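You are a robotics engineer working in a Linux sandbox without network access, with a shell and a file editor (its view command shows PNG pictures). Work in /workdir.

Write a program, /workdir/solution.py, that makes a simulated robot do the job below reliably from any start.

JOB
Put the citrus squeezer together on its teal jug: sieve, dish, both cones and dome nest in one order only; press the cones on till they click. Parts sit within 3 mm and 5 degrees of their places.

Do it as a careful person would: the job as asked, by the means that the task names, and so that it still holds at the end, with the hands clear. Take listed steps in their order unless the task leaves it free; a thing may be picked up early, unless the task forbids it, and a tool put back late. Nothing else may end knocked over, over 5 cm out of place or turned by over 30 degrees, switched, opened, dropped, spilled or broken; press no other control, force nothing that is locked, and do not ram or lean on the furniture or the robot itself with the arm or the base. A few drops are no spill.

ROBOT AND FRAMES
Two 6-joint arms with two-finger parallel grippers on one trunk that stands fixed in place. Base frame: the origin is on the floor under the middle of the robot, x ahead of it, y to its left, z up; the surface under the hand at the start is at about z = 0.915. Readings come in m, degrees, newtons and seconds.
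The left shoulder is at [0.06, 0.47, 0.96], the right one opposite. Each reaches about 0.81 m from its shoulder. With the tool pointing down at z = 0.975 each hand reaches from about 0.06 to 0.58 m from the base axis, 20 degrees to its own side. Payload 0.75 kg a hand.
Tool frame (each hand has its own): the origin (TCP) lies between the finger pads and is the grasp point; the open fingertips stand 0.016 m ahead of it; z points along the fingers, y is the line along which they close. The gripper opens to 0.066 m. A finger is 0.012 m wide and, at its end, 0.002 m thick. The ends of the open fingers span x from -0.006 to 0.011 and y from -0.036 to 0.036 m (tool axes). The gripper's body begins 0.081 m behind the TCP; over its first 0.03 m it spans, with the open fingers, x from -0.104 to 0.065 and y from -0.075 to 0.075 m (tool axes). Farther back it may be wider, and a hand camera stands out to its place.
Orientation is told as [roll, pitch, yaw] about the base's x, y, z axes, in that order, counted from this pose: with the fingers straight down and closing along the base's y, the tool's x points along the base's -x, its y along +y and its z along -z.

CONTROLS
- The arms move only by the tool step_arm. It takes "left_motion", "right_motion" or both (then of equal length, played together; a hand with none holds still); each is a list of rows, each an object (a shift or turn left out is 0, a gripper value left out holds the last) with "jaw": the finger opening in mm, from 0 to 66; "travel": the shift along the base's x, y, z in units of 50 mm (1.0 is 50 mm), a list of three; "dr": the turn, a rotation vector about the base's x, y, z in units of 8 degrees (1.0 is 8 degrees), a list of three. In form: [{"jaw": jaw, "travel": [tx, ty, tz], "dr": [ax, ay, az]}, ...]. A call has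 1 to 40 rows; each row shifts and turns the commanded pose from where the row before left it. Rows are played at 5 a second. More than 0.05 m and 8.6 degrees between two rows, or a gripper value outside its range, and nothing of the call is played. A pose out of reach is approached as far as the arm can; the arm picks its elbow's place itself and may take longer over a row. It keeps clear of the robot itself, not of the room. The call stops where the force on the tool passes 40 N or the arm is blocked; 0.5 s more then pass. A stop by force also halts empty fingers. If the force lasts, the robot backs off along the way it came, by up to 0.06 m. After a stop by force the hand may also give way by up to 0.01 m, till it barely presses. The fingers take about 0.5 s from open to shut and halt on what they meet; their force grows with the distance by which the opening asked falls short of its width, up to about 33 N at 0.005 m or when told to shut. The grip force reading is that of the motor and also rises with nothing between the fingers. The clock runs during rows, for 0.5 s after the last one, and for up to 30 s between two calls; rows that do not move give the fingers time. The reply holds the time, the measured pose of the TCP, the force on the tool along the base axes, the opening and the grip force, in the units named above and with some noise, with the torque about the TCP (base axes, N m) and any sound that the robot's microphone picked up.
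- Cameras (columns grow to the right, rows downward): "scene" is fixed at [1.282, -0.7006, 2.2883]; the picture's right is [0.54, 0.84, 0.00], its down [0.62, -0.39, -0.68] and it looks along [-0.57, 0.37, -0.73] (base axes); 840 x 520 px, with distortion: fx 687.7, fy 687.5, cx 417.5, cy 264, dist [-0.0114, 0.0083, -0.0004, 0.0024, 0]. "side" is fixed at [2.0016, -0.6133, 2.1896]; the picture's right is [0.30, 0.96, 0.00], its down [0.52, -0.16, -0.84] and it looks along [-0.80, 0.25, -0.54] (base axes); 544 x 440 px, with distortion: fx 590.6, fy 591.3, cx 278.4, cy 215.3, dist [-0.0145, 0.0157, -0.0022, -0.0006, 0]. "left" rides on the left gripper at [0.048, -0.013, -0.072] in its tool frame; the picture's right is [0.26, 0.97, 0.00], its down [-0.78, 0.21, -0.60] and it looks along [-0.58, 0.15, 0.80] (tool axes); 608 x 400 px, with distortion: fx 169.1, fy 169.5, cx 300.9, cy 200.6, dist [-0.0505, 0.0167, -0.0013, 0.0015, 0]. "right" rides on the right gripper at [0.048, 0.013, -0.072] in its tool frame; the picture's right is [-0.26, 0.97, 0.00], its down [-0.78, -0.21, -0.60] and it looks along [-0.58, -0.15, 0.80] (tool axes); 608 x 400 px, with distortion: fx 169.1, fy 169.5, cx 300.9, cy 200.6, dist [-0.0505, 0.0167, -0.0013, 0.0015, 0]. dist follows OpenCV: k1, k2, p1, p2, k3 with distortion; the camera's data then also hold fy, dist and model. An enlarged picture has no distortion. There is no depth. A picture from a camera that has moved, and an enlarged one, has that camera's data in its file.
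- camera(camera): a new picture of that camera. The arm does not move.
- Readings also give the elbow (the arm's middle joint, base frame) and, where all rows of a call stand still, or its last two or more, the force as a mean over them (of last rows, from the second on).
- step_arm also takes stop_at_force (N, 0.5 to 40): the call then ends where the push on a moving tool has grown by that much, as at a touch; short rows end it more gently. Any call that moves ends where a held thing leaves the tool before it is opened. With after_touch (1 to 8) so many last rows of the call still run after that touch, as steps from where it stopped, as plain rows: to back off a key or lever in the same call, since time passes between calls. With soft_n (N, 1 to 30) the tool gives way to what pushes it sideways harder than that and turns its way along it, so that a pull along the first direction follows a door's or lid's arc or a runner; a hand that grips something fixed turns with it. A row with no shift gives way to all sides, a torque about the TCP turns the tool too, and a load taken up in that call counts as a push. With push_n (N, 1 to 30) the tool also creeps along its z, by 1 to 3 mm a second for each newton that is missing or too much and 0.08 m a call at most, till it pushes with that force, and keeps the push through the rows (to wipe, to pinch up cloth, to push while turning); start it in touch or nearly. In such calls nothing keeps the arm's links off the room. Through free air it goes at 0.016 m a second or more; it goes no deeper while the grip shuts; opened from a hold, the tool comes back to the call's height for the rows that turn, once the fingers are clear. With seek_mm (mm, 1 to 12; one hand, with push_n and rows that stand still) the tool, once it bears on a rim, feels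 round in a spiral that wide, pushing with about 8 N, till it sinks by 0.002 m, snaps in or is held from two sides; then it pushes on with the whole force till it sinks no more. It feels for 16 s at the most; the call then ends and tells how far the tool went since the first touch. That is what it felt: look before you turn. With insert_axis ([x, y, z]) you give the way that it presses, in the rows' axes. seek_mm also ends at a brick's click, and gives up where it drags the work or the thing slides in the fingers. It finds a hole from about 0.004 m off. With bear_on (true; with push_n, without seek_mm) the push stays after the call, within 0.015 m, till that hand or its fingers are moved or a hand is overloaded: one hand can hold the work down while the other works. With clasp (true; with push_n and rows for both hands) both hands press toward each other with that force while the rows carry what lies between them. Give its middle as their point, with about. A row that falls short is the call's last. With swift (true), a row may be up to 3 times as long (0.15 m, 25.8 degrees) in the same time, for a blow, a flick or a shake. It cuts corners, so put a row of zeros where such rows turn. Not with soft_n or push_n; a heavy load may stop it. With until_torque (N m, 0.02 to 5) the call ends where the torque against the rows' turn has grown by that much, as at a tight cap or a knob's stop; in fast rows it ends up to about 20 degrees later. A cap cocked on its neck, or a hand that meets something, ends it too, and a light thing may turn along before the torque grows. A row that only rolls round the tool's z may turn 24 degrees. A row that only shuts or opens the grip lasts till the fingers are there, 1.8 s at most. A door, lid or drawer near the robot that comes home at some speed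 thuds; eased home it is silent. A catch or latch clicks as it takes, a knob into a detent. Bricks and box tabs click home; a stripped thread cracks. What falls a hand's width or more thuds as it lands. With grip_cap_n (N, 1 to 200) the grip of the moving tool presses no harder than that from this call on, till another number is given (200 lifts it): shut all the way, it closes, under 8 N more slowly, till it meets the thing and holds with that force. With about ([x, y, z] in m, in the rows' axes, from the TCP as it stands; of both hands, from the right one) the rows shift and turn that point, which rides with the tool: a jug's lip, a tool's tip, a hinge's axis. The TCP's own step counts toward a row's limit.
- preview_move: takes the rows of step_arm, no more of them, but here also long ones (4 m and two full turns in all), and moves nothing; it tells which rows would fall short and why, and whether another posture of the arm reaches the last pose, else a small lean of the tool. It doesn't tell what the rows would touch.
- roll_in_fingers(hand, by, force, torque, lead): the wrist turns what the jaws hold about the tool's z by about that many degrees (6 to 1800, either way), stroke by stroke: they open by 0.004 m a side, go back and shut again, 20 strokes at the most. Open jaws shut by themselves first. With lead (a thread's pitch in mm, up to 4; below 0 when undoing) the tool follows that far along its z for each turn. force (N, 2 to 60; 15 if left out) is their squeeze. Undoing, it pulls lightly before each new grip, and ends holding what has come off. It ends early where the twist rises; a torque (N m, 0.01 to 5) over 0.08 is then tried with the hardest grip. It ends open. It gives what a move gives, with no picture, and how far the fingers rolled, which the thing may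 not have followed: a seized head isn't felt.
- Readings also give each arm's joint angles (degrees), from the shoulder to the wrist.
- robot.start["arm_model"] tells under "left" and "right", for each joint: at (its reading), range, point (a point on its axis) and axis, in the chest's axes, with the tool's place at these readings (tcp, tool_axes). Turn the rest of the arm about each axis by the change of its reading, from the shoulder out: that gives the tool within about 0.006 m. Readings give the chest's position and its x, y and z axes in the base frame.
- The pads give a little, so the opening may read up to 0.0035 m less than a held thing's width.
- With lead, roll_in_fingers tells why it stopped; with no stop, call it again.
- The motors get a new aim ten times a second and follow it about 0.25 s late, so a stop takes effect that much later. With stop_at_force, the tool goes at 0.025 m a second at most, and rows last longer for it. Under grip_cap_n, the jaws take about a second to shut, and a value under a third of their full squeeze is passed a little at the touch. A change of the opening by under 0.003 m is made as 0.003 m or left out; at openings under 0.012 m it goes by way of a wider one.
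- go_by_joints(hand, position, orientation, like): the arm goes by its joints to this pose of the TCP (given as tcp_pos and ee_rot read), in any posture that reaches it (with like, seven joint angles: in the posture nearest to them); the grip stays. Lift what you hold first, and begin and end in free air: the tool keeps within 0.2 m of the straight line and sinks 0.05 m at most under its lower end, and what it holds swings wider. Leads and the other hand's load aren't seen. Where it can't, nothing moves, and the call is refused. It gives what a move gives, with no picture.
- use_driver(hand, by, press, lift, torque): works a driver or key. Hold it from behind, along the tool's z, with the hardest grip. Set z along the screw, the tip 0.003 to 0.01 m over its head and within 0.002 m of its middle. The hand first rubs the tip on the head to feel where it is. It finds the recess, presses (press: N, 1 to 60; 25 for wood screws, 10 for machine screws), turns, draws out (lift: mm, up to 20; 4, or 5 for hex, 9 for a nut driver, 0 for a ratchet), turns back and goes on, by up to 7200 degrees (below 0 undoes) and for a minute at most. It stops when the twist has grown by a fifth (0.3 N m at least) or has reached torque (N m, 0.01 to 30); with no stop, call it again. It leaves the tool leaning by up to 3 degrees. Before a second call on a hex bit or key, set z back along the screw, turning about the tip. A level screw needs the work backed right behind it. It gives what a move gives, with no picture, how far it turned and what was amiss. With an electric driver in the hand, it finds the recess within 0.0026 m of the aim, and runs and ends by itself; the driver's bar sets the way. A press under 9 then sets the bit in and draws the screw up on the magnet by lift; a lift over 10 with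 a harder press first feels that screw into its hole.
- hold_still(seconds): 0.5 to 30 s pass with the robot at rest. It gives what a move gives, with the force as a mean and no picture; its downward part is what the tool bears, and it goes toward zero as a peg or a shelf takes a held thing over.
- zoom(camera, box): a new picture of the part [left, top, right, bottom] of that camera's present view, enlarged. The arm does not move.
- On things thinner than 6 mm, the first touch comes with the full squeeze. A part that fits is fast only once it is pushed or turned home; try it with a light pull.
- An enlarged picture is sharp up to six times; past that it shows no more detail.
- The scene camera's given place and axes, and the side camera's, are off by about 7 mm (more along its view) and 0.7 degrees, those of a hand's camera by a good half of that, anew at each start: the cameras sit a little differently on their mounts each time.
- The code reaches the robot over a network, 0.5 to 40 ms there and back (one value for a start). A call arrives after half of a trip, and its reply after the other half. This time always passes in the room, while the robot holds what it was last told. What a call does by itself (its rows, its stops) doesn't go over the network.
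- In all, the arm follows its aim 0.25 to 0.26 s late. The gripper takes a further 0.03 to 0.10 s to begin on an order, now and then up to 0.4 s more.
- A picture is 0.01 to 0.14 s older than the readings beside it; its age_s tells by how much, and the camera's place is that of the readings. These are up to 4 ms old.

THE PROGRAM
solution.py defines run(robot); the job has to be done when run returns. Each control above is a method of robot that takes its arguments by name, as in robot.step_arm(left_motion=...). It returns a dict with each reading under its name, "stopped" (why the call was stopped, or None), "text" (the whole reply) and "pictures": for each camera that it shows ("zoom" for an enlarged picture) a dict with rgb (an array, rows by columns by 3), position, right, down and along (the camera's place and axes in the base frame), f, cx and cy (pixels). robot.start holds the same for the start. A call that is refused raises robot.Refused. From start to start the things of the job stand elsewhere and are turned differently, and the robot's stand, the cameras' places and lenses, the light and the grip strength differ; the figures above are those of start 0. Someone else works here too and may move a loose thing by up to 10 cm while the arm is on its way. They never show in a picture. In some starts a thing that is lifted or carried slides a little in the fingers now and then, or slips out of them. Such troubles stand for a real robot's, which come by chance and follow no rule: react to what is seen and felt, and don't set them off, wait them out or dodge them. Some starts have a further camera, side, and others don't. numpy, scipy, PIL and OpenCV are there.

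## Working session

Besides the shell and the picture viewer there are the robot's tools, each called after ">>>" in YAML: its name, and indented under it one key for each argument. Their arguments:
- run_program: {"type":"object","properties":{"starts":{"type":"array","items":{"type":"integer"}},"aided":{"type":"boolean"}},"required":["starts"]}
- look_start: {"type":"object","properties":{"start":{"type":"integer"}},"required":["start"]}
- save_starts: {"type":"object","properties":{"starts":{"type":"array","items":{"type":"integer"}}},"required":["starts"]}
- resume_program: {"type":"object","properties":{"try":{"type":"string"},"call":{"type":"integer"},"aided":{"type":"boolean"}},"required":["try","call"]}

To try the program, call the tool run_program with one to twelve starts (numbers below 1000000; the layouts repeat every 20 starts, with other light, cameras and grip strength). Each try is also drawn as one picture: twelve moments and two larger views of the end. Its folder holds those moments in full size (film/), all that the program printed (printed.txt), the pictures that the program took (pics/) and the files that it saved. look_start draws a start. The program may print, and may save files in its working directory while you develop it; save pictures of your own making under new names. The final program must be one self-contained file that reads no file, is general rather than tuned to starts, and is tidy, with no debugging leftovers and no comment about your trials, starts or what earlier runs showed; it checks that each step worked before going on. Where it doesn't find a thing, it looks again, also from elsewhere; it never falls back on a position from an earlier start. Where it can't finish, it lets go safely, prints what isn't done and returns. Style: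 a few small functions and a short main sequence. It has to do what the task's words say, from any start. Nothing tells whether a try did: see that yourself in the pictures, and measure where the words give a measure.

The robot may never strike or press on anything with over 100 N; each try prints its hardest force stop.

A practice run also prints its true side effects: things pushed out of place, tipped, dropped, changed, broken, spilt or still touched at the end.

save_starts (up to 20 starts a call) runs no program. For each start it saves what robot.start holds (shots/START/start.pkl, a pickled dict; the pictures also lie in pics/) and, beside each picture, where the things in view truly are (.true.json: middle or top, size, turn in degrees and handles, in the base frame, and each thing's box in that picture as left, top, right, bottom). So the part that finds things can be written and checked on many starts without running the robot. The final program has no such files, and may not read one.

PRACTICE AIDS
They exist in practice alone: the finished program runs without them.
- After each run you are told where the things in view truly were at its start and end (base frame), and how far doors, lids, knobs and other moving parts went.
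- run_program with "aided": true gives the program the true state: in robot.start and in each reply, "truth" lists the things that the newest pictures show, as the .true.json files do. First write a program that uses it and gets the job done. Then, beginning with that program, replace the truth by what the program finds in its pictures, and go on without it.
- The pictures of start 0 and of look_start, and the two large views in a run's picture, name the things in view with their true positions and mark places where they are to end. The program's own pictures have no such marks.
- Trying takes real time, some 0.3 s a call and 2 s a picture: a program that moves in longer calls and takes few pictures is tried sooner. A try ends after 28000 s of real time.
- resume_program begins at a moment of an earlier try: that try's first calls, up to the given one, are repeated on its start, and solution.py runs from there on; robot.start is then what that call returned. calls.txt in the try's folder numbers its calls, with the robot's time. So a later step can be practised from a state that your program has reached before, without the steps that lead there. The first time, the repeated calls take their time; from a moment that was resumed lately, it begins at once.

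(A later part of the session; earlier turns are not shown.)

>>> run_program:
  starts: [140,141,142,143,144,145,146,147,148,149]

```text
start 140: the program ran to its end; ended at 380 s after 417 calls; force stops 0; side effects: none; picture: runs/039_start140/film.png
truly, at the start (base frame, m): teal squeezer jug middle [0.466, 0.243, 0.938], turned 10.0 degrees; white pulp sieve middle [0.451, -0.158, 0.925], turned 75.0 degrees; orange pip dish middle [0.514, -0.042, 0.929], turned 104.0 degrees; clear dome middle [0.393, 0.076, 0.946], turned 57.0 degrees; green lime cone middle [0.503, 0.082, 0.932], turned 105.0 degrees; yellow lemon cone middle [0.378, 0.239, 0.94], turned -88.0 degrees; lemon flesh middle [0.683, -0.498, 0.958], slid to 0.0 (shut 0.0, open 0.02); lemon half middle [0.683, -0.498, 0.94], turned -90.0 degrees
truly, at the end (base frame, m): teal squeezer jug middle [0.467, 0.243, 0.938], turned 10.0 degrees; white pulp sieve middle [0.467, 0.243, 0.964], turned 140.0 degrees; orange pip dish middle [0.467, 0.243, 0.982], turned 116.0 degrees; clear dome middle [0.468, 0.243, 1.013], turned 76.0 degrees; green lime cone middle [0.467, 0.243, 0.991], turned 156.0 degrees; yellow lemon cone middle [0.467, 0.243, 0.999], turned -82.0 degrees; lemon flesh middle [0.683, -0.498, 0.958], slid to 0.0 (shut 0.0, open 0.02); lemon half middle [0.683, -0.498, 0.94], turned -90.0 degrees
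truly, parts that move: lemon flesh slides from 0 (shut) to 20 (open) mm: 0 at the start, 0 to 0 on the way, 0 at the end
With the sieve: lost sight of the sieve.

start 141: the program ran to its end; ended at 301 s after 367 calls; force stops 0; side effects: none; picture: runs/039_start141/film.png
truly, at the start (base frame, m): teal squeezer jug middle [0.491, -0.036, 0.938], turned -13.0 degrees; white pulp sieve middle [0.41, -0.317, 0.925], turned 63.0 degrees; orange pip dish middle [0.354, 0.038, 0.929], turned -120.0 degrees; clear dome middle [0.503, -0.151, 0.946], turned -1.0 degrees; green lime cone middle [0.412, -0.149, 0.932], turned 36.0 degrees; yellow lemon cone middle [0.41, 0.212, 0.94], turned 120.0 degrees; lemon middle [0.671, -0.169, 0.98], turned -48.0 degrees; lemon middle [0.678, -0.227, 0.955], turned -73.0 degrees; lemon bowl middle [0.682, -0.226, 0.957], turned -77.0 degrees; lemon middle [0.695, -0.28, 0.978], turned -80.0 degrees; juicer reamer middle [0.667, 0.023, 0.978], turned -100.0 degrees; juicer bowl middle [0.666, 0.023, 0.938], turned -100.0 degrees
truly, at the end (base frame, m): teal squeezer jug middle [0.492, -0.035, 0.938], turned -13.0 degrees; white pulp sieve middle [0.492, -0.036, 0.964], turned 82.0 degrees; orange pip dish middle [0.493, -0.036, 0.982], turned -133.0 degrees; clear dome middle [0.493, -0.035, 1.013], turned 10.0 degrees; green lime cone middle [0.493, -0.036, 0.991], turned 36.0 degrees; yellow lemon cone middle [0.493, -0.036, 0.999], turned 108.0 degrees; lemon flesh middle [0.633, -0.598, 0.958], slid to 0.0 (shut 0.0, open 0.02); lemon half middle [0.633, -0.598, 0.94], turned -90.0 degrees; measuring cup middle [0.661, 0.528, 0.958], turned 68.0 degrees
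truly, parts that move: lemon flesh slides from 0 (shut) to 20 (open) mm: 0 at the start, 0 to 0 on the way, 0 at the end

start 142: the program ran to its end; ended at 332 s after 358 calls; force stops 0; side effects: none; picture: runs/039_start142/film.png
truly, at the start (base frame, m): teal squeezer jug middle [0.453, -0.054, 0.938], turned -167.0 degrees; white pulp sieve middle [0.489, -0.246, 0.925], turned -71.0 degrees; orange pip dish middle [0.506, 0.124, 0.929], turned 106.0 degrees; clear dome middle [0.385, -0.193, 0.946], turned 97.0 degrees; green lime cone middle [0.343, -0.09, 0.932], turned 151.0 degrees; yellow lemon cone middle [0.379, 0.111, 0.94], turned -67.0 degrees; lemon flesh middle [0.633, -0.598, 0.958], slid to 0.0 (shut 0.0, open 0.02); lemon half middle [0.633, -0.598, 0.94], turned -90.0 degrees; juicer reamer middle [0.667, 0.023, 0.978], turned -100.0 degrees; juicer bowl middle [0.666, 0.023, 0.938], turned -100.0 degrees
truly, at the end (base frame, m): teal squeezer jug middle [0.453, -0.054, 0.938], turned -167.0 degrees; white pulp sieve middle [0.453, -0.054, 0.964], turned -45.0 degrees; orange pip dish middle [0.453, -0.054, 0.982], turned 103.0 degrees; clear dome middle [0.453, -0.054, 1.013], turned 105.0 degrees; green lime cone middle [0.453, -0.054, 0.991], turned -156.0 degrees; yellow lemon cone middle [0.453, -0.054, 0.999], turned -81.0 degrees; lemon flesh middle [0.633, -0.598, 0.958], slid to 0.0 (shut 0.0, open 0.02); lemon half middle [0.633, -0.598, 0.94], turned -90.0 degrees; measuring cup middle [0.661, 0.528, 0.958], turned 68.0 degrees
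truly, parts that move: lemon flesh slides from 0 (shut) to 20 (open) mm: 0 at the start, 0 to 0 on the way, 0 at the end
With the sieve: lost sight of the sieve.

start 143: the program ran to its end; ended at 292 s after 339 calls; force stops 0; side effects: none; picture: runs/039_start143/film.png
truly, at the start (base frame, m): teal squeezer jug middle [0.39, -0.21, 0.938], turned 22.0 degrees; white pulp sieve middle [0.36, -0.396, 0.925], turned 149.0 degrees; orange pip dish middle [0.532, 0.017, 0.929], turned 150.0 degrees; clear dome middle [0.381, -0.1, 0.946], turned 174.0 degrees; green lime cone middle [0.425, -0.018, 0.932], turned 1.0 degrees; yellow lemon cone middle [0.514, -0.169, 0.94], turned 113.0 degrees; shot glass middle [0.665, 0.1, 0.953], turned -70.0 degrees; lemon middle [0.671, -0.32, 0.98], turned -48.0 degrees; shot glass middle [0.66, 0.171, 0.953], turned -70.0 degrees; juicer reamer middle [0.667, -0.127, 0.978], turned -100.0 degrees; juicer bowl middle [0.666, -0.127, 0.938], turned -100.0 degrees
truly, at the end (base frame, m): teal squeezer jug middle [0.39, -0.21, 0.938], turned 23.0 degrees; white pulp sieve middle [0.39, -0.21, 0.964], turned 169.0 degrees; orange pip dish middle [0.389, -0.209, 0.982], turned 126.0 degrees; clear dome middle [0.389, -0.209, 1.013], turned -137.0 degrees; green lime cone middle [0.389, -0.209, 0.991], turned 50.0 degrees; yellow lemon cone middle [0.389, -0.209, 0.999], turned 51.0 degrees; measuring cup middle [0.661, 0.378, 0.958], turned 68.0 degrees; lemon middle [0.695, -0.43, 0.978], turned -80.0 degrees; lemon middle [0.671, -0.32, 0.98], turned -48.0 degrees; lemon middle [0.678, -0.377, 0.955], turned -73.0 degrees; lemon bowl middle [0.682, -0.376, 0.957], turned -77.0 degrees

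start 144: the program ran to its end; ended at 359 s after 393 calls; force stops 0; side effects: none; picture: runs/039_start144/film.png
truly, at the start (base frame, m): teal squeezer jug middle [0.451, -0.214, 0.938], turned -117.0 degrees; white pulp sieve middle [0.519, -0.049, 0.925], turned -62.0 degrees; orange pip dish middle [0.407, 0.192, 0.929], turned 1.0 degrees; clear dome middle [0.511, 0.242, 0.946], turned 50.0 degrees; green lime cone middle [0.407, -0.105, 0.932], turned -16.0 degrees; yellow lemon cone middle [0.414, -0.03, 0.94], turned 141.0 degrees; shot glass middle [0.71, 0.421, 0.953], turned -70.0 degrees; measuring cup middle [0.711, 0.628, 0.958], turned 68.0 degrees; shot glass middle [0.715, 0.35, 0.953], turned -70.0 degrees
truly, at the end (base frame, m): teal squeezer jug middle [0.451, -0.213, 0.938], turned -116.0 degrees; white pulp sieve middle [0.451, -0.213, 0.964], turned -52.0 degrees; orange pip dish middle [0.45, -0.213, 0.982], turned -11.0 degrees; clear dome middle [0.45, -0.213, 1.013], turned -7.0 degrees; yellow lemon cone middle [0.45, -0.213, 0.999], turned 122.0 degrees; lemon flesh middle [0.683, -0.498, 0.958], slid to 0.0 (shut 0.0, open 0.02); lemon half middle [0.683, -0.498, 0.94], turned -90.0 degrees
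truly, parts that move: lemon flesh slides from 0 (shut) to 20 (open) mm: 0 at the start, 0 to 0 on the way, 0 at the end
With the dish: lost sight of the dish.

start 145: the program ran to its end; ended at 438 s after 473 calls; force stops 0; side effects: none; picture: runs/039_start145/film.png
truly, at the start (base frame, m): teal squeezer jug middle [0.333, -0.158, 0.938], turned -19.0 degrees; white pulp sieve middle [0.458, -0.11, 0.925], turned 114.0 degrees; orange pip dish middle [0.486, 0.1, 0.929], turned -47.0 degrees; clear dome middle [0.337, -0.024, 0.946], turned -101.0 degrees; green lime cone middle [0.455, 0.211, 0.932], turned -177.0 degrees; yellow lemon cone middle [0.384, 0.08, 0.94], turned -115.0 degrees; lemon middle [0.671, -0.119, 0.98], turned -48.0 degrees; lemon middle [0.678, -0.177, 0.955], turned -73.0 degrees
truly, at the end (base frame, m): teal squeezer jug middle [0.333, -0.158, 0.938], turned -19.0 degrees; white pulp sieve middle [0.333, -0.158, 0.964], turned 118.0 degrees; orange pip dish middle [0.334, -0.158, 0.982], turned -106.0 degrees; clear dome middle [0.334, -0.159, 1.013], turned -63.0 degrees; green lime cone middle [0.334, -0.158, 0.991], turned 82.0 degrees; yellow lemon cone middle [0.334, -0.158, 0.999], turned -112.0 degrees; lemon flesh middle [0.633, -0.548, 0.958], slid to 0.0 (shut 0.0, open 0.02); lemon half middle [0.633, -0.548, 0.94], turned -90.0 degrees; measuring cup middle [0.661, 0.578, 0.958], turned 68.0 degrees; shot glass middle [0.66, 0.371, 0.953], turned -70.0 degrees; lemon plate middle [0.65, -0.595, 0.925], turned -90.0 degrees
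truly, parts that move: lemon flesh slides from 0 (shut) to 20 (open) mm: 0 at the start, 0 to 0 on the way, 0 at the end

start 146: the program ran to its end; ended at 373 s after 417 calls; force stops 0; side effects: none; picture: runs/039_start146/film.png
truly, at the start (base frame, m): teal squeezer jug middle [0.399, -0.181, 0.938], turned -56.0 degrees; white pulp sieve middle [0.515, -0.066, 0.925], turned -154.0 degrees; orange pip dish middle [0.491, 0.172, 0.929], turned -3.0 degrees; clear dome middle [0.383, 0.06, 0.946], turned -151.0 degrees; green lime cone middle [0.503, 0.019, 0.932], turned -79.0 degrees; yellow lemon cone middle [0.497, 0.284, 0.94], turned -8.0 degrees
truly, at the end (base frame, m): teal squeezer jug middle [0.399, -0.179, 0.938], turned -55.0 degrees; white pulp sieve middle [0.399, -0.179, 0.964], turned -174.0 degrees; orange pip dish middle [0.398, -0.178, 0.982], turned -3.0 degrees; clear dome middle [0.398, -0.178, 1.013], turned -167.0 degrees; green lime cone middle [0.398, -0.178, 0.991], turned -102.0 degrees; yellow lemon cone middle [0.398, -0.178, 0.999], turned 28.0 degrees; lemon flesh middle [0.683, -0.498, 0.958], slid to 0.0 (shut 0.0, open 0.02); lemon half middle [0.683, -0.498, 0.94], turned -90.0 degrees
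truly, parts that move: lemon flesh slides from 0 (shut) to 20 (open) mm: 0 at the start, 0 to 0 on the way, 0 at the end

start 147: the program ran to its end; ended at 321 s after 343 calls; force stops 0; side effects: none; picture: runs/039_start147/film.png
truly, at the start (base frame, m): teal squeezer jug middle [0.358, 0.189, 0.938], turned 153.0 degrees; white pulp sieve middle [0.369, -0.078, 0.925], turned -18.0 degrees; orange pip dish middle [0.571, 0.224, 0.929], turned -65.0 degrees; clear dome middle [0.4, 0.054, 0.946], turned -28.0 degrees; green lime cone middle [0.487, 0.109, 0.932], turned 164.0 degrees; yellow lemon cone middle [0.482, -0.058, 0.94], turned 113.0 degrees; shot glass middle [0.71, 0.421, 0.953], turned -70.0 degrees; shot glass middle [0.715, 0.35, 0.953], turned -70.0 degrees; lemon flesh middle [0.683, -0.498, 0.958], slid to 0.0 (shut 0.0, open 0.02); measuring cup middle [0.711, 0.628, 0.958], turned 68.0 degrees; lemon half middle [0.683, -0.498, 0.94], turned -90.0 degrees
truly, at the end (base frame, m): teal squeezer jug middle [0.36, 0.187, 0.938], turned 153.0 degrees; white pulp sieve middle [0.36, 0.187, 0.964], turned -11.0 degrees; orange pip dish middle [0.36, 0.187, 0.982], turned -83.0 degrees; clear dome middle [0.36, 0.188, 1.013], turned -66.0 degrees; green lime cone middle [0.36, 0.187, 0.991], turned -139.0 degrees; yellow lemon cone middle [0.36, 0.187, 0.999], turned 77.0 degrees; lemon flesh middle [0.683, -0.498, 0.958], slid to 0.0 (shut 0.0, open 0.02); lemon half middle [0.683, -0.498, 0.94], turned -90.0 degrees
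truly, parts that move: lemon flesh slides from 0 (shut) to 20 (open) mm: 0 at the start, 0 to 0 on the way, 0 at the end

start 148: the program ran to its end; ended at 321 s after 367 calls; force stops 0; side effects: none; picture: runs/039_start148/film.png
truly, at the start (base frame, m): teal squeezer jug middle [0.486, -0.069, 0.938], turned 107.0 degrees; white pulp sieve middle [0.448, -0.248, 0.925], turned -74.0 degrees; orange pip dish middle [0.456, 0.083, 0.929], turned -43.0 degrees; clear dome middle [0.342, -0.051, 0.946], turned -140.0 degrees; green lime cone middle [0.31, -0.171, 0.932], turned -72.0 degrees; yellow lemon cone middle [0.361, 0.12, 0.94], turned 115.0 degrees; lemon middle [0.671, -0.119, 0.98], turned -48.0 degrees; measuring cup middle [0.661, 0.578, 0.958], turned 68.0 degrees; lemon middle [0.678, -0.177, 0.955], turned -73.0 degrees; shot glass middle [0.66, 0.371, 0.953], turned -70.0 degrees; lemon middle [0.695, -0.23, 0.978], turned -80.0 degrees; lemon bowl middle [0.682, -0.176, 0.957], turned -77.0 degrees
truly, at the end (base frame, m): teal squeezer jug middle [0.487, -0.069, 0.938], turned 107.0 degrees; white pulp sieve middle [0.486, -0.069, 0.964], turned -64.0 degrees; orange pip dish middle [0.485, -0.068, 0.982], turned -64.0 degrees; clear dome middle [0.485, -0.069, 1.013], turned -157.0 degrees; green lime cone middle [0.485, -0.068, 0.991], turned -80.0 degrees; yellow lemon cone middle [0.485, -0.068, 0.999], turned 122.0 degrees; lemon flesh middle [0.633, -0.548, 0.958], slid to 0.0 (shut 0.0, open 0.02); lemon half middle [0.633, -0.548, 0.94], turned -90.0 degrees; measuring cup middle [0.661, 0.578, 0.958], turned 68.0 degrees; shot glass middle [0.66, 0.371, 0.953], turned -70.0 degrees; lemon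 plate middle [0.65, -0.595, 0.925], turned -90.0 degrees
truly, parts that move: lemon flesh slides from 0 (shut) to 20 (open) mm: 0 at the start, 0 to 0 on the way, 0 at the end
With the dish: lost sight of the dish.

start 149: the program ran to its end; ended at 360 s after 398 calls; force stops 0; side effects: none; picture: runs/039_start149/film.png
truly, at the start (base frame, m): teal squeezer jug middle [0.475, 0.102, 0.938], turned -53.0 degrees; white pulp sieve middle [0.551, -0.017, 0.925], turned 180.0 degrees; orange pip dish middle [0.482, 0.276, 0.929], turned 161.0 degrees; clear dome middle [0.347, 0.072, 0.946], turned -36.0 degrees; green lime cone middle [0.414, -0.141, 0.932], turned -171.0 degrees; yellow lemon cone middle [0.379, 0.206, 0.94], turned -63.0 degrees; juicer reamer middle [0.717, 0.173, 0.978], turned -100.0 degrees
truly, at the end (base frame, m): teal squeezer jug middle [0.475, 0.102, 0.938], turned -53.0 degrees; white pulp sieve middle [0.475, 0.101, 0.964], turned -161.0 degrees; orange pip dish middle [0.476, 0.101, 0.982], turned 151.0 degrees; clear dome middle [0.476, 0.1, 1.013], turned -23.0 degrees; green lime cone middle [0.476, 0.101, 0.991], turned 157.0 degrees; yellow lemon cone middle [0.476, 0.101, 0.999], turned -58.0 degrees; lemon flesh middle [0.683, -0.448, 0.958], slid to 0.0 (shut 0.0, open 0.02); lemon half middle [0.683, -0.448, 0.94], turned -90.0 degrees
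truly, parts that move: lemon flesh slides from 0 (shut) to 20 (open) mm: 0 at the start, 0 to 0 on the way, 0 at the end
With the sieve: lost sight of the sieve.
```

View /workdir/runs/039_start144/film.png

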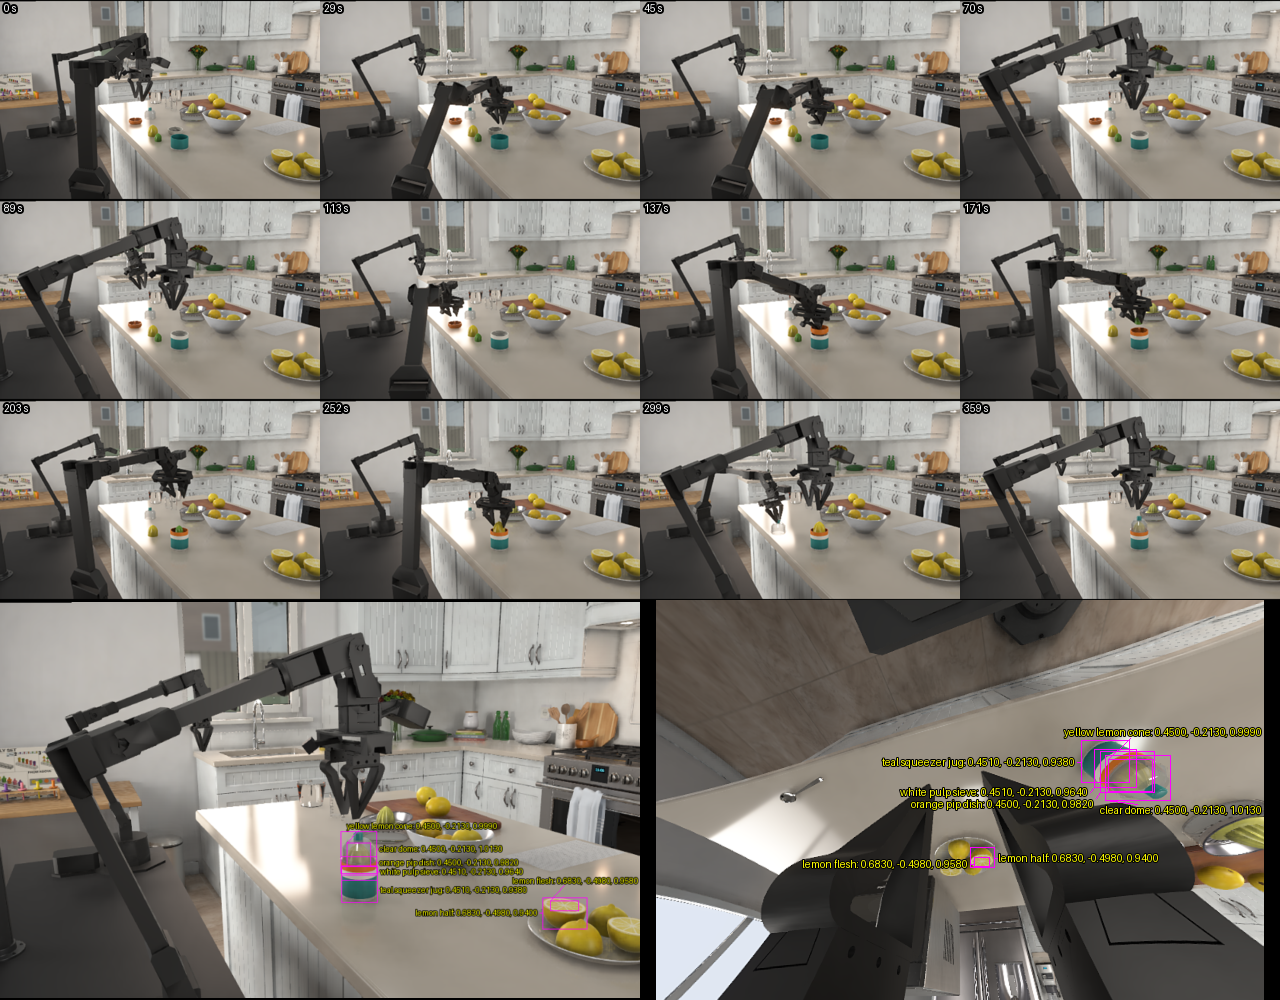

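>>> run_program:
  starts: [150,151,152,153,154,155,156,157,158,159]

```text
start 150: the program ran to its end; ended at 333 s after 353 calls; force stops 0; side effects: none; picture: runs/040_start150/film.png
truly, at the start (base frame, m): teal squeezer jug middle [0.369, -0.154, 0.938], turned -75.0 degrees; white pulp sieve middle [0.486, -0.226, 0.925], turned 161.0 degrees; orange pip dish middle [0.465, 0.103, 0.929], turned 149.0 degrees; clear dome middle [0.331, 0.001, 0.946], turned -69.0 degrees; green lime cone middle [0.464, -0.112, 0.932], turned 165.0 degrees; yellow lemon cone middle [0.518, -0.022, 0.94], turned -22.0 degrees; lemon middle [0.671, -0.219, 0.98], turned -48.0 degrees; lemon middle [0.678, -0.277, 0.955], turned -73.0 degrees; juicer reamer middle [0.667, -0.027, 0.978], turned -100.0 degrees; lemon bowl middle [0.682, -0.276, 0.957], turned -77.0 degrees; shot glass middle [0.665, 0.2, 0.953], turned -70.0 degrees; juicer bowl middle [0.666, -0.027, 0.938], turned -100.0 degrees
truly, at the end (base frame, m): teal squeezer jug middle [0.37, -0.154, 0.938], turned -75.0 degrees; white pulp sieve middle [0.37, -0.153, 0.964], turned 178.0 degrees; orange pip dish middle [0.37, -0.152, 0.982], turned 92.0 degrees; clear dome middle [0.37, -0.152, 1.013], turned -68.0 degrees; green lime cone middle [0.37, -0.152, 0.991], turned 110.0 degrees; yellow lemon cone middle [0.37, -0.152, 0.999], turned -21.0 degrees; measuring cup middle [0.661, 0.478, 0.958], turned 68.0 degrees; lemon flesh middle [0.633, -0.648, 0.958], slid to 0.0 (shut 0.0, open 0.02); lemon half middle [0.633, -0.648, 0.94], turned -90.0 degrees
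truly, parts that move: lemon flesh slides from 0 (shut) to 20 (open) mm: 0 at the start, 0 to 0 on the way, 0 at the end
With the sieve: lost sight of the sieve.

start 151: the program ran to its end; ended at 371 s after 398 calls; force stops 0; side effects: none; picture: runs/040_start151/film.png
truly, at the start (base frame, m): teal squeezer jug middle [0.479, -0.183, 0.938], turned -37.0 degrees; white pulp sieve middle [0.463, -0.318, 0.925], turned 8.0 degrees; orange pip dish middle [0.496, 0.113, 0.929], turned -124.0 degrees; clear dome middle [0.359, -0.163, 0.946], turned 33.0 degrees; green lime cone middle [0.47, -0.054, 0.932], turned -4.0 degrees; yellow lemon cone middle [0.349, -0.277, 0.94], turned -85.0 degrees; lemon middle [0.671, -0.219, 0.98], turned -48.0 degrees; juicer reamer middle [0.667, -0.027, 0.978], turned -100.0 degrees; lemon middle [0.678, -0.277, 0.955], turned -73.0 degrees; shot glass middle [0.665, 0.2, 0.953], turned -70.0 degrees; lemon bowl middle [0.682, -0.276, 0.957], turned -77.0 degrees; juicer bowl middle [0.666, -0.027, 0.938], turned -100.0 degrees
truly, at the end (base frame, m): teal squeezer jug middle [0.48, -0.183, 0.938], turned -37.0 degrees; white pulp sieve middle [0.48, -0.183, 0.964], turned 25.0 degrees; orange pip dish middle [0.481, -0.183, 0.982], turned -165.0 degrees; clear dome middle [0.481, -0.184, 1.013], turned 22.0 degrees; green lime cone middle [0.481, -0.183, 0.991], turned 45.0 degrees; yellow lemon cone middle [0.481, -0.183, 0.999], turned -85.0 degrees; measuring cup middle [0.661, 0.478, 0.958], turned 68.0 degrees; lemon flesh middle [0.633, -0.648, 0.958], slid to 0.0 (shut 0.0, open 0.02); lemon half middle [0.633, -0.648, 0.94], turned -90.0 degrees
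truly, parts that move: lemon flesh slides from 0 (shut) to 20 (open) mm: 0 at the start, 0 to 0 on the way, 0 at the end
With the lime cone: lost sight of the lime cone.

start 152: the program ran to its end; ended at 329 s after 374 calls; force stops 0; side effects: none; picture: runs/040_start152/film.png
truly, at the start (base frame, m): teal squeezer jug middle [0.332, 0.098, 0.938], turned 108.0 degrees; white pulp sieve middle [0.495, -0.152, 0.925], turned 83.0 degrees; orange pip dish middle [0.441, -0.003, 0.929], turned 52.0 degrees; clear dome middle [0.494, 0.211, 0.946], turned -100.0 degrees; green lime cone middle [0.415, -0.148, 0.932], turned -147.0 degrees; yellow lemon cone middle [0.424, 0.313, 0.94], turned 77.0 degrees; lemon middle [0.671, -0.019, 0.98], turned -48.0 degrees
truly, at the end (base frame, m): teal squeezer jug middle [0.33, 0.096, 0.938], turned 109.0 degrees; white pulp sieve middle [0.329, 0.096, 0.964], turned 110.0 degrees; orange pip dish middle [0.329, 0.095, 0.982], turned 64.0 degrees; clear dome middle [0.328, 0.096, 1.013], turned -120.0 degrees; green lime cone middle [0.329, 0.095, 0.991], turned -126.0 degrees; yellow lemon cone middle [0.329, 0.095, 0.999], turned 46.0 degrees; lemon flesh middle [0.633, -0.448, 0.958], slid to 0.0 (shut 0.0, open 0.02); lemon half middle [0.633, -0.448, 0.94], turned -90.0 degrees; shot glass middle [0.66, 0.471, 0.953], turned -70.0 degrees; shot glass middle [0.665, 0.4, 0.953], turned -70.0 degrees; lemon plate middle [0.65, -0.495, 0.925], turned -90.0 degrees
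truly, parts that move: lemon flesh slides from 0 (shut) to 20 (open) mm: 0 at the start, 0 to 0 on the way, 0 at the end
With the sieve: lost sight of the sieve.

start 153: the program ran to its end; ended at 322 s after 356 calls; force stops 0; side effects: none; picture: runs/040_start153/film.png
truly, at the start (base frame, m): teal squeezer jug middle [0.435, -0.048, 0.938], turned -61.0 degrees; white pulp sieve middle [0.509, -0.185, 0.925], turned -86.0 degrees; orange pip dish middle [0.451, 0.153, 0.929], turned 109.0 degrees; clear dome middle [0.311, 0.097, 0.946], turned -137.0 degrees; green lime cone middle [0.399, -0.195, 0.932], turned 158.0 degrees; yellow lemon cone middle [0.529, 0.049, 0.94], turned 178.0 degrees; juicer reamer middle [0.667, 0.073, 0.978], turned -100.0 degrees; lemon middle [0.671, -0.12, 0.98], turned -48.0 degrees; juicer bowl middle [0.666, 0.073, 0.938], turned -100.0 degrees
truly, at the end (base frame, m): teal squeezer jug middle [0.436, -0.048, 0.938], turned -61.0 degrees; white pulp sieve middle [0.437, -0.048, 0.964], turned -74.0 degrees; orange pip dish middle [0.437, -0.048, 0.982], turned 96.0 degrees; clear dome middle [0.437, -0.048, 1.013], turned -155.0 degrees; green lime cone middle [0.437, -0.048, 0.991], turned 167.0 degrees; yellow lemon cone middle [0.437, -0.048, 0.999], turned 168.0 degrees; lemon flesh middle [0.633, -0.548, 0.958], slid to 0.0 (shut 0.0, open 0.02); lemon half middle [0.633, -0.548, 0.94], turned -90.0 degrees; measuring cup middle [0.661, 0.578, 0.958], turned 68.0 degrees; shot glass middle [0.66, 0.371, 0.953], turned -70.0 degrees; lemon plate middle [0.65, -0.595, 0.925], turned -90.0 degrees
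truly, parts that move: lemon flesh slides from 0 (shut) to 20 (open) mm: 0 at the start, 0 to 0 on the way, 0 at the end

start 154: the program ran to its end; ended at 270 s after 302 calls; force stops 0; side effects: none; picture: runs/040_start154/film.png
truly, at the start (base frame, m): teal squeezer jug middle [0.377, 0.247, 0.938], turned 18.0 degrees; white pulp sieve middle [0.473, -0.002, 0.925], turned -133.0 degrees; orange pip dish middle [0.512, 0.256, 0.929], turned -137.0 degrees; clear dome middle [0.338, 0.125, 0.946], turned -138.0 degrees; green lime cone middle [0.386, -0.058, 0.932], turned 176.0 degrees; yellow lemon cone middle [0.396, -0.125, 0.94], turned 164.0 degrees; lemon flesh middle [0.633, -0.448, 0.958], slid to 0.0 (shut 0.0, open 0.02); lemon half middle [0.633, -0.448, 0.94], turned -90.0 degrees; shot glass middle [0.665, 0.4, 0.953], turned -70.0 degrees; shot glass middle [0.66, 0.471, 0.953], turned -70.0 degrees; lemon plate middle [0.65, -0.495, 0.925], turned -90.0 degrees
truly, at the end (base frame, m): teal squeezer jug middle [0.378, 0.246, 0.938], turned 17.0 degrees; white pulp sieve middle [0.377, 0.247, 0.964], turned -115.0 degrees; orange pip dish middle [0.377, 0.247, 0.982], turned -103.0 degrees; clear dome middle [0.376, 0.247, 1.013], turned -135.0 degrees; green lime cone middle [0.377, 0.247, 0.991], turned -162.0 degrees; yellow lemon cone middle [0.377, 0.247, 0.999], turned -170.0 degrees; lemon flesh middle [0.633, -0.448, 0.958], slid to 0.0 (shut 0.0, open 0.02); lemon half middle [0.633, -0.448, 0.94], turned -90.0 degrees; shot glass middle [0.66, 0.471, 0.953], turned -70.0 degrees; shot glass middle [0.665, 0.4, 0.953], turned -70.0 degrees; lemon plate middle [0.65, -0.495, 0.925], turned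 -90.0 degrees
truly, parts that move: lemon flesh slides from 0 (shut) to 20 (open) mm: 0 at the start, 0 to 0 on the way, 0 at the end

start 155: the program ran to its end; ended at 364 s after 400 calls; force stops 0; side effects: none; picture: runs/040_start155/film.png
truly, at the start (base frame, m): teal squeezer jug middle [0.426, -0.188, 0.938], turned -172.0 degrees; white pulp sieve middle [0.314, -0.171, 0.925], turned 47.0 degrees; orange pip dish middle [0.418, 0.185, 0.929], turned -92.0 degrees; clear dome middle [0.427, 0.004, 0.946], turned 120.0 degrees; green lime cone middle [0.301, 0.176, 0.932], turned 122.0 degrees; yellow lemon cone middle [0.392, 0.311, 0.94], turned 118.0 degrees; lemon middle [0.671, -0.069, 0.98], turned -48.0 degrees; juicer reamer middle [0.667, 0.123, 0.978], turned -100.0 degrees; lemon middle [0.678, -0.127, 0.955], turned -73.0 degrees
truly, at the end (base frame, m): teal squeezer jug middle [0.426, -0.187, 0.938], turned -172.0 degrees; white pulp sieve middle [0.426, -0.187, 0.964], turned 32.0 degrees; orange pip dish middle [0.425, -0.187, 0.982], turned -132.0 degrees; clear dome middle [0.425, -0.187, 1.013], turned 106.0 degrees; green lime cone middle [0.425, -0.187, 0.991], turned 85.0 degrees; yellow lemon cone middle [0.425, -0.187, 0.999], turned 152.0 degrees; lemon flesh middle [0.633, -0.498, 0.958], slid to 0.0 (shut 0.0, open 0.02); lemon half middle [0.633, -0.498, 0.94], turned -90.0 degrees; shot glass middle [0.66, 0.421, 0.953], turned -70.0 degrees; lemon plate middle [0.65, -0.545, 0.925], turned -90.0 degrees; measuring cup middle [0.661, 0.628, 0.958], turned 68.0 degrees; shot glass middle [0.665, 0.35, 0.953], turned -70.0 degrees
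truly, parts that move: lemon flesh slides from 0 (shut) to 20 (open) mm: 0 at the start, 0 to 0 on the way, 0 at the end

start 156: the program ran to its end; ended at 267 s after 296 calls; force stops 0; side effects: none; picture: runs/040_start156/film.png
truly, at the start (base frame, m): teal squeezer jug middle [0.486, -0.028, 0.938], turned -178.0 degrees; white pulp sieve middle [0.489, -0.149, 0.925], turned 121.0 degrees; orange pip dish middle [0.407, 0.22, 0.929], turned -81.0 degrees; clear dome middle [0.332, -0.084, 0.946], turned 133.0 degrees; green lime cone middle [0.363, -0.183, 0.932], turned 99.0 degrees; yellow lemon cone middle [0.378, 0.096, 0.94], turned -161.0 degrees; juicer reamer middle [0.667, 0.073, 0.978], turned -100.0 degrees; lemon middle [0.671, -0.12, 0.98], turned -48.0 degrees; juicer bowl middle [0.666, 0.073, 0.938], turned -100.0 degrees; lemon middle [0.678, -0.177, 0.955], turned -73.0 degrees
truly, at the end (base frame, m): teal squeezer jug middle [0.486, -0.028, 0.938], turned -178.0 degrees; white pulp sieve middle [0.486, -0.027, 0.964], turned 133.0 degrees; orange pip dish middle [0.485, -0.028, 0.982], turned -94.0 degrees; clear dome middle [0.485, -0.028, 1.013], turned 124.0 degrees; green lime cone middle [0.485, -0.028, 0.991], turned 86.0 degrees; yellow lemon cone middle [0.485, -0.028, 0.999], turned -176.0 degrees; lemon flesh middle [0.633, -0.548, 0.958], slid to 0.0 (shut 0.0, open 0.02); lemon half middle [0.633, -0.548, 0.94], turned -90.0 degrees; measuring cup middle [0.661, 0.578, 0.958], turned 68.0 degrees; shot glass middle [0.66, 0.371, 0.953], turned -70.0 degrees; lemon plate middle [0.65, -0.595, 0.925], turned -90.0 degrees
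truly, parts that move: lemon flesh slides from 0 (shut) to 20 (open) mm: 0 at the start, 0 to 0 on the way, 0 at the end

start 157: the program ran to its end; ended at 331 s after 365 calls; force stops 0; side effects: none; picture: runs/040_start157/film.png
truly, at the start (base frame, m): teal squeezer jug middle [0.432, 0.09, 0.938], turned -110.0 degrees; white pulp sieve middle [0.483, -0.077, 0.925], turned -105.0 degrees; orange pip dish middle [0.329, 0.036, 0.929], turned -180.0 degrees; clear dome middle [0.393, -0.268, 0.946], turned 116.0 degrees; green lime cone middle [0.441, -0.153, 0.932], turned -97.0 degrees; yellow lemon cone middle [0.354, 0.218, 0.94], turned -116.0 degrees; lemon middle [0.671, -0.119, 0.98], turned -48.0 degrees; juicer reamer middle [0.667, 0.073, 0.978], turned -100.0 degrees; lemon middle [0.678, -0.177, 0.955], turned -73.0 degrees; juicer bowl middle [0.666, 0.073, 0.938], turned -100.0 degrees
truly, at the end (base frame, m): teal squeezer jug middle [0.432, 0.09, 0.938], turned -110.0 degrees; white pulp sieve middle [0.431, 0.09, 0.964], turned -82.0 degrees; orange pip dish middle [0.43, 0.09, 0.982], turned -167.0 degrees; clear dome middle [0.43, 0.089, 1.013], turned 139.0 degrees; green lime cone middle [0.43, 0.09, 0.991], turned -13.0 degrees; yellow lemon cone middle [0.43, 0.09, 0.999], turned -118.0 degrees; lemon flesh middle [0.633, -0.548, 0.958], slid to 0.0 (shut 0.0, open 0.02); lemon half middle [0.633, -0.548, 0.94], turned -90.0 degrees; measuring cup middle [0.661, 0.578, 0.958], turned 68.0 degrees; lemon plate middle [0.65, -0.595, 0.925], turned -90.0 degrees; shot glass middle [0.66, 0.371, 0.953], turned -70.0 degrees
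truly, parts that move: lemon flesh slides from 0 (shut) to 20 (open) mm: 0 at the start, 0 to 0 on the way, 0 at the end

start 158: the program ran to its end; ended at 307 s after 344 calls; force stops 0; side effects: none; picture: runs/040_start158/film.png
truly, at the start (base frame, m): teal squeezer jug middle [0.43, -0.075, 0.938], turned 79.0 degrees; white pulp sieve middle [0.375, -0.213, 0.925], turned 66.0 degrees; orange pip dish middle [0.471, 0.133, 0.929], turned -75.0 degrees; clear dome middle [0.316, 0.133, 0.946], turned 156.0 degrees; green lime cone middle [0.486, -0.248, 0.932], turned 56.0 degrees; yellow lemon cone middle [0.494, 0.017, 0.94], turned -115.0 degrees; lemon middle [0.671, -0.12, 0.98], turned -48.0 degrees; lemon middle [0.678, -0.177, 0.955], turned -73.0 degrees; lemon bowl middle [0.682, -0.176, 0.957], turned -77.0 degrees; lemon middle [0.695, -0.23, 0.978], turned -80.0 degrees; juicer reamer middle [0.667, 0.073, 0.978], turned -100.0 degrees; juicer bowl middle [0.666, 0.073, 0.938], turned -100.0 degrees
truly, at the end (base frame, m): teal squeezer jug middle [0.429, -0.075, 0.938], turned 79.0 degrees; white pulp sieve middle [0.429, -0.075, 0.964], turned 73.0 degrees; orange pip dish middle [0.429, -0.075, 0.982], turned -64.0 degrees; clear dome middle [0.429, -0.074, 1.013], turned 137.0 degrees; green lime cone middle [0.429, -0.075, 0.991], turned 76.0 degrees; yellow lemon cone middle [0.429, -0.075, 0.999], turned -111.0 degrees; lemon flesh middle [0.633, -0.548, 0.958], slid to 0.0 (shut 0.0, open 0.02); lemon half middle [0.633, -0.548, 0.94], turned -90.0 degrees; measuring cup middle [0.661, 0.578, 0.958], turned 68.0 degrees; shot glass middle [0.66, 0.371, 0.953], turned -70.0 degrees; lemon plate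 middle [0.65, -0.595, 0.925], turned -90.0 degrees
truly, parts that move: lemon flesh slides from 0 (shut) to 20 (open) mm: 0 at the start, 0 to 0 on the way, 0 at the end

start 159: the program ran to its end; ended at 279 s after 307 calls; force stops 0; side effects: none; picture: runs/040_start159/film.png
truly, at the start (base frame, m): teal squeezer jug middle [0.409, -0.028, 0.938], turned 122.0 degrees; white pulp sieve middle [0.435, -0.166, 0.925], turned -94.0 degrees; orange pip dish middle [0.51, 0.052, 0.929], turned 86.0 degrees; clear dome middle [0.304, -0.028, 0.946], turned -78.0 degrees; green lime cone middle [0.495, -0.288, 0.932], turned -16.0 degrees; yellow lemon cone middle [0.419, 0.14, 0.94], turned 71.0 degrees; juicer reamer middle [0.667, 0.073, 0.978], turned -100.0 degrees; juicer bowl middle [0.666, 0.073, 0.938], turned -100.0 degrees; lemon middle [0.671, -0.12, 0.98], turned -48.0 degrees
truly, at the end (base frame, m): teal squeezer jug middle [0.409, -0.028, 0.938], turned 122.0 degrees; white pulp sieve middle [0.409, -0.027, 0.964], turned -95.0 degrees; orange pip dish middle [0.409, -0.026, 0.982], turned 74.0 degrees; clear dome middle [0.409, -0.026, 1.013], turned -87.0 degrees; green lime cone middle [0.409, -0.026, 0.991], turned 3.0 degrees; yellow lemon cone middle [0.409, -0.026, 0.999], turned 50.0 degrees; lemon flesh middle [0.633, -0.548, 0.958], slid to 0.0 (shut 0.0, open 0.02); lemon half middle [0.633, -0.548, 0.94], turned -90.0 degrees; measuring cup middle [0.661, 0.578, 0.958], turned 68.0 degrees; shot glass middle [0.66, 0.371, 0.953], turned -70.0 degrees; lemon plate middle [0.65, -0.595, 0.925], turned -90.0 degrees
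truly, parts that move: lemon flesh slides from 0 (shut) to 20 (open) mm: 0 at the start, 0 to 0 on the way, 0 at the end
```

```bash
cd /workdir; cmp solution.py dev/final_039.py && cmp solution.py runs/040_start159/solution.py && echo same; ls runs/040_start150 runs/040_start150/film; ls runs/040_start150/pics | head -40; head -5 runs/040_start150/calls.txt | cut -c1-200; grep -c -i "snap\|click" runs/040_start15*/calls.txt; cat dev/mont.py; grep -H . runs/039_*/printed.txt runs/040_*/printed.txt
```

```text
same
runs/040_start150:
calls.txt
film
film.png
pics
printed.txt
solution.py

runs/040_start150/film:
00_0s.png
01_21s.png
02_46s.png
03_65s.png
04_89s.png
05_108s.png
06_135s.png
07_162s.png
08_205s.png
09_241s.png
10_298s.png
11_333s.png
000_left.json
000_left.png
000_right.json
000_right.png
000_scene.json
000_scene.png
000_side.json
000_side.png
004_zoom.json
004_zoom.png
005_zoom.json
005_zoom.png
006_zoom.json
006_zoom.png
007_zoom.json
007_zoom.png
008_zoom.json
008_zoom.png
010_zoom.json
010_zoom.png
011_zoom.json
011_zoom.png
012_zoom.json
012_zoom.png
013_zoom.json
013_zoom.png
014_zoom.json
014_zoom.png
018_zoom.json
018_zoom.png
019_zoom.json
019_zoom.png
020_zoom.json
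020_zoom.png
023_zoom.json
023_zoom.png
024_zoom.json
024_zoom.png
027_zoom.json
027_zoom.png
1 3.4 s step_arm
2 5.9 s step_arm
3 5.9 s zoom
4 6.0 s zoom
5 6.3 s zoom
runs/040_start150/calls.txt:0
runs/040_start151/calls.txt:0
runs/040_start152/calls.txt:0
runs/040_start153/calls.txt:0
runs/040_start154/calls.txt:0
runs/040_start155/calls.txt:0
runs/040_start156/calls.txt:0
runs/040_start157/calls.txt:0
runs/040_start158/calls.txt:0
runs/040_start159/calls.txt:0
import sys, cv2, numpy as np
# usage: mont.py out cols width files...
out=sys.argv[1]; cols=int(sys.argv[2]); w=int(sys.argv[3]); fs=sys.argv[4:]
ims=[]
for f in fs:
    i=cv2.imread(f); h=int(i.shape[0]*w/i.shape[1]); i=cv2.resize(i,(w,h),interpolation=cv2.INTER_AREA if w<i.shape[1] else cv2.INTER_CUBIC)
    cv2.putText(i,'/'.join(f.split('/')[-3:]).replace('/pics',''),(4,14),0,0.45,(255,0,255),1); ims.append(i)
H=max(i.shape[0] for i in ims)
ims=[np.pad(i,((0,H-i.shape[0]),(0,0),(0,0))) for i in ims]
while len(ims)%cols: ims.append(np.zeros_like(ims[0]))
cv2.imwrite(out,np.vstack([np.hstack(ims[k:k+cols]) for k in range(0,len(ims),cols)]))
runs/039_start140/printed.txt:With the sieve: lost sight of the sieve.
runs/039_start142/printed.txt:With the sieve: lost sight of the sieve.
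runs/039_start144/printed.txt:With the dish: lost sight of the dish.
runs/039_start148/printed.txt:With the dish: lost sight of the dish.
runs/039_start149/printed.txt:With the sieve: lost sight of the sieve.
runs/040_start150/printed.txt:With the sieve: lost sight of the sieve.
runs/040_start151/printed.txt:With the lime cone: lost sight of the lime cone.
runs/040_start152/printed.txt:With the sieve: lost sight of the sieve.
```

```bash
cd /workdir; python - <<'E'
import glob,cv2,numpy as np
rows=[]
for d,k in (('039_start140',(0,1,2)),('039_start142',(0,1,2)),('039_start149',(0,1,2)),('040_start150',(0,1,2)),('040_start152',(0,1,2)),('039_start144',(3,4,5)),('039_start148',(2,3,4)),('040_start151',(5,6,7))):
    fs=sorted(glob.glob(f'runs/{d}/film/*.png')); r=[]
    for i in (0,)+tuple(x+1 for x in k):
        im=cv2.imread(fs[i]); h,w=im.shape[:2]
        im=cv2.resize(im[int(.45*h):int(.9*h),int(.25*w):int(.85*w)],(400,190))
        cv2.putText(im,d[4:]+' '+fs[i].split('_')[-1][:-4],(4,14),0,.5,(255,0,255),1); r.append(im)
    rows.append(np.hstack(r))
cv2.imwrite('dev/lost.png',np.vstack(rows))
ims=[]
for d in sorted(glob.glob('runs/039_*')+glob.glob('runs/040_*')):
    f=sorted(glob.glob(d+'/pics/*_zoom.png'))[-1]
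    im=cv2.resize(cv2.imread(f),(320,210)); cv2.putText(im,d[9:],(4,14),0,.5,(255,0,255),1); ims.append(im)
cv2.imwrite('dev/ends.png',np.vstack([np.hstack(ims[i:i+5]) for i in range(0,20,5)]))
E
```

```text
(no output)
```

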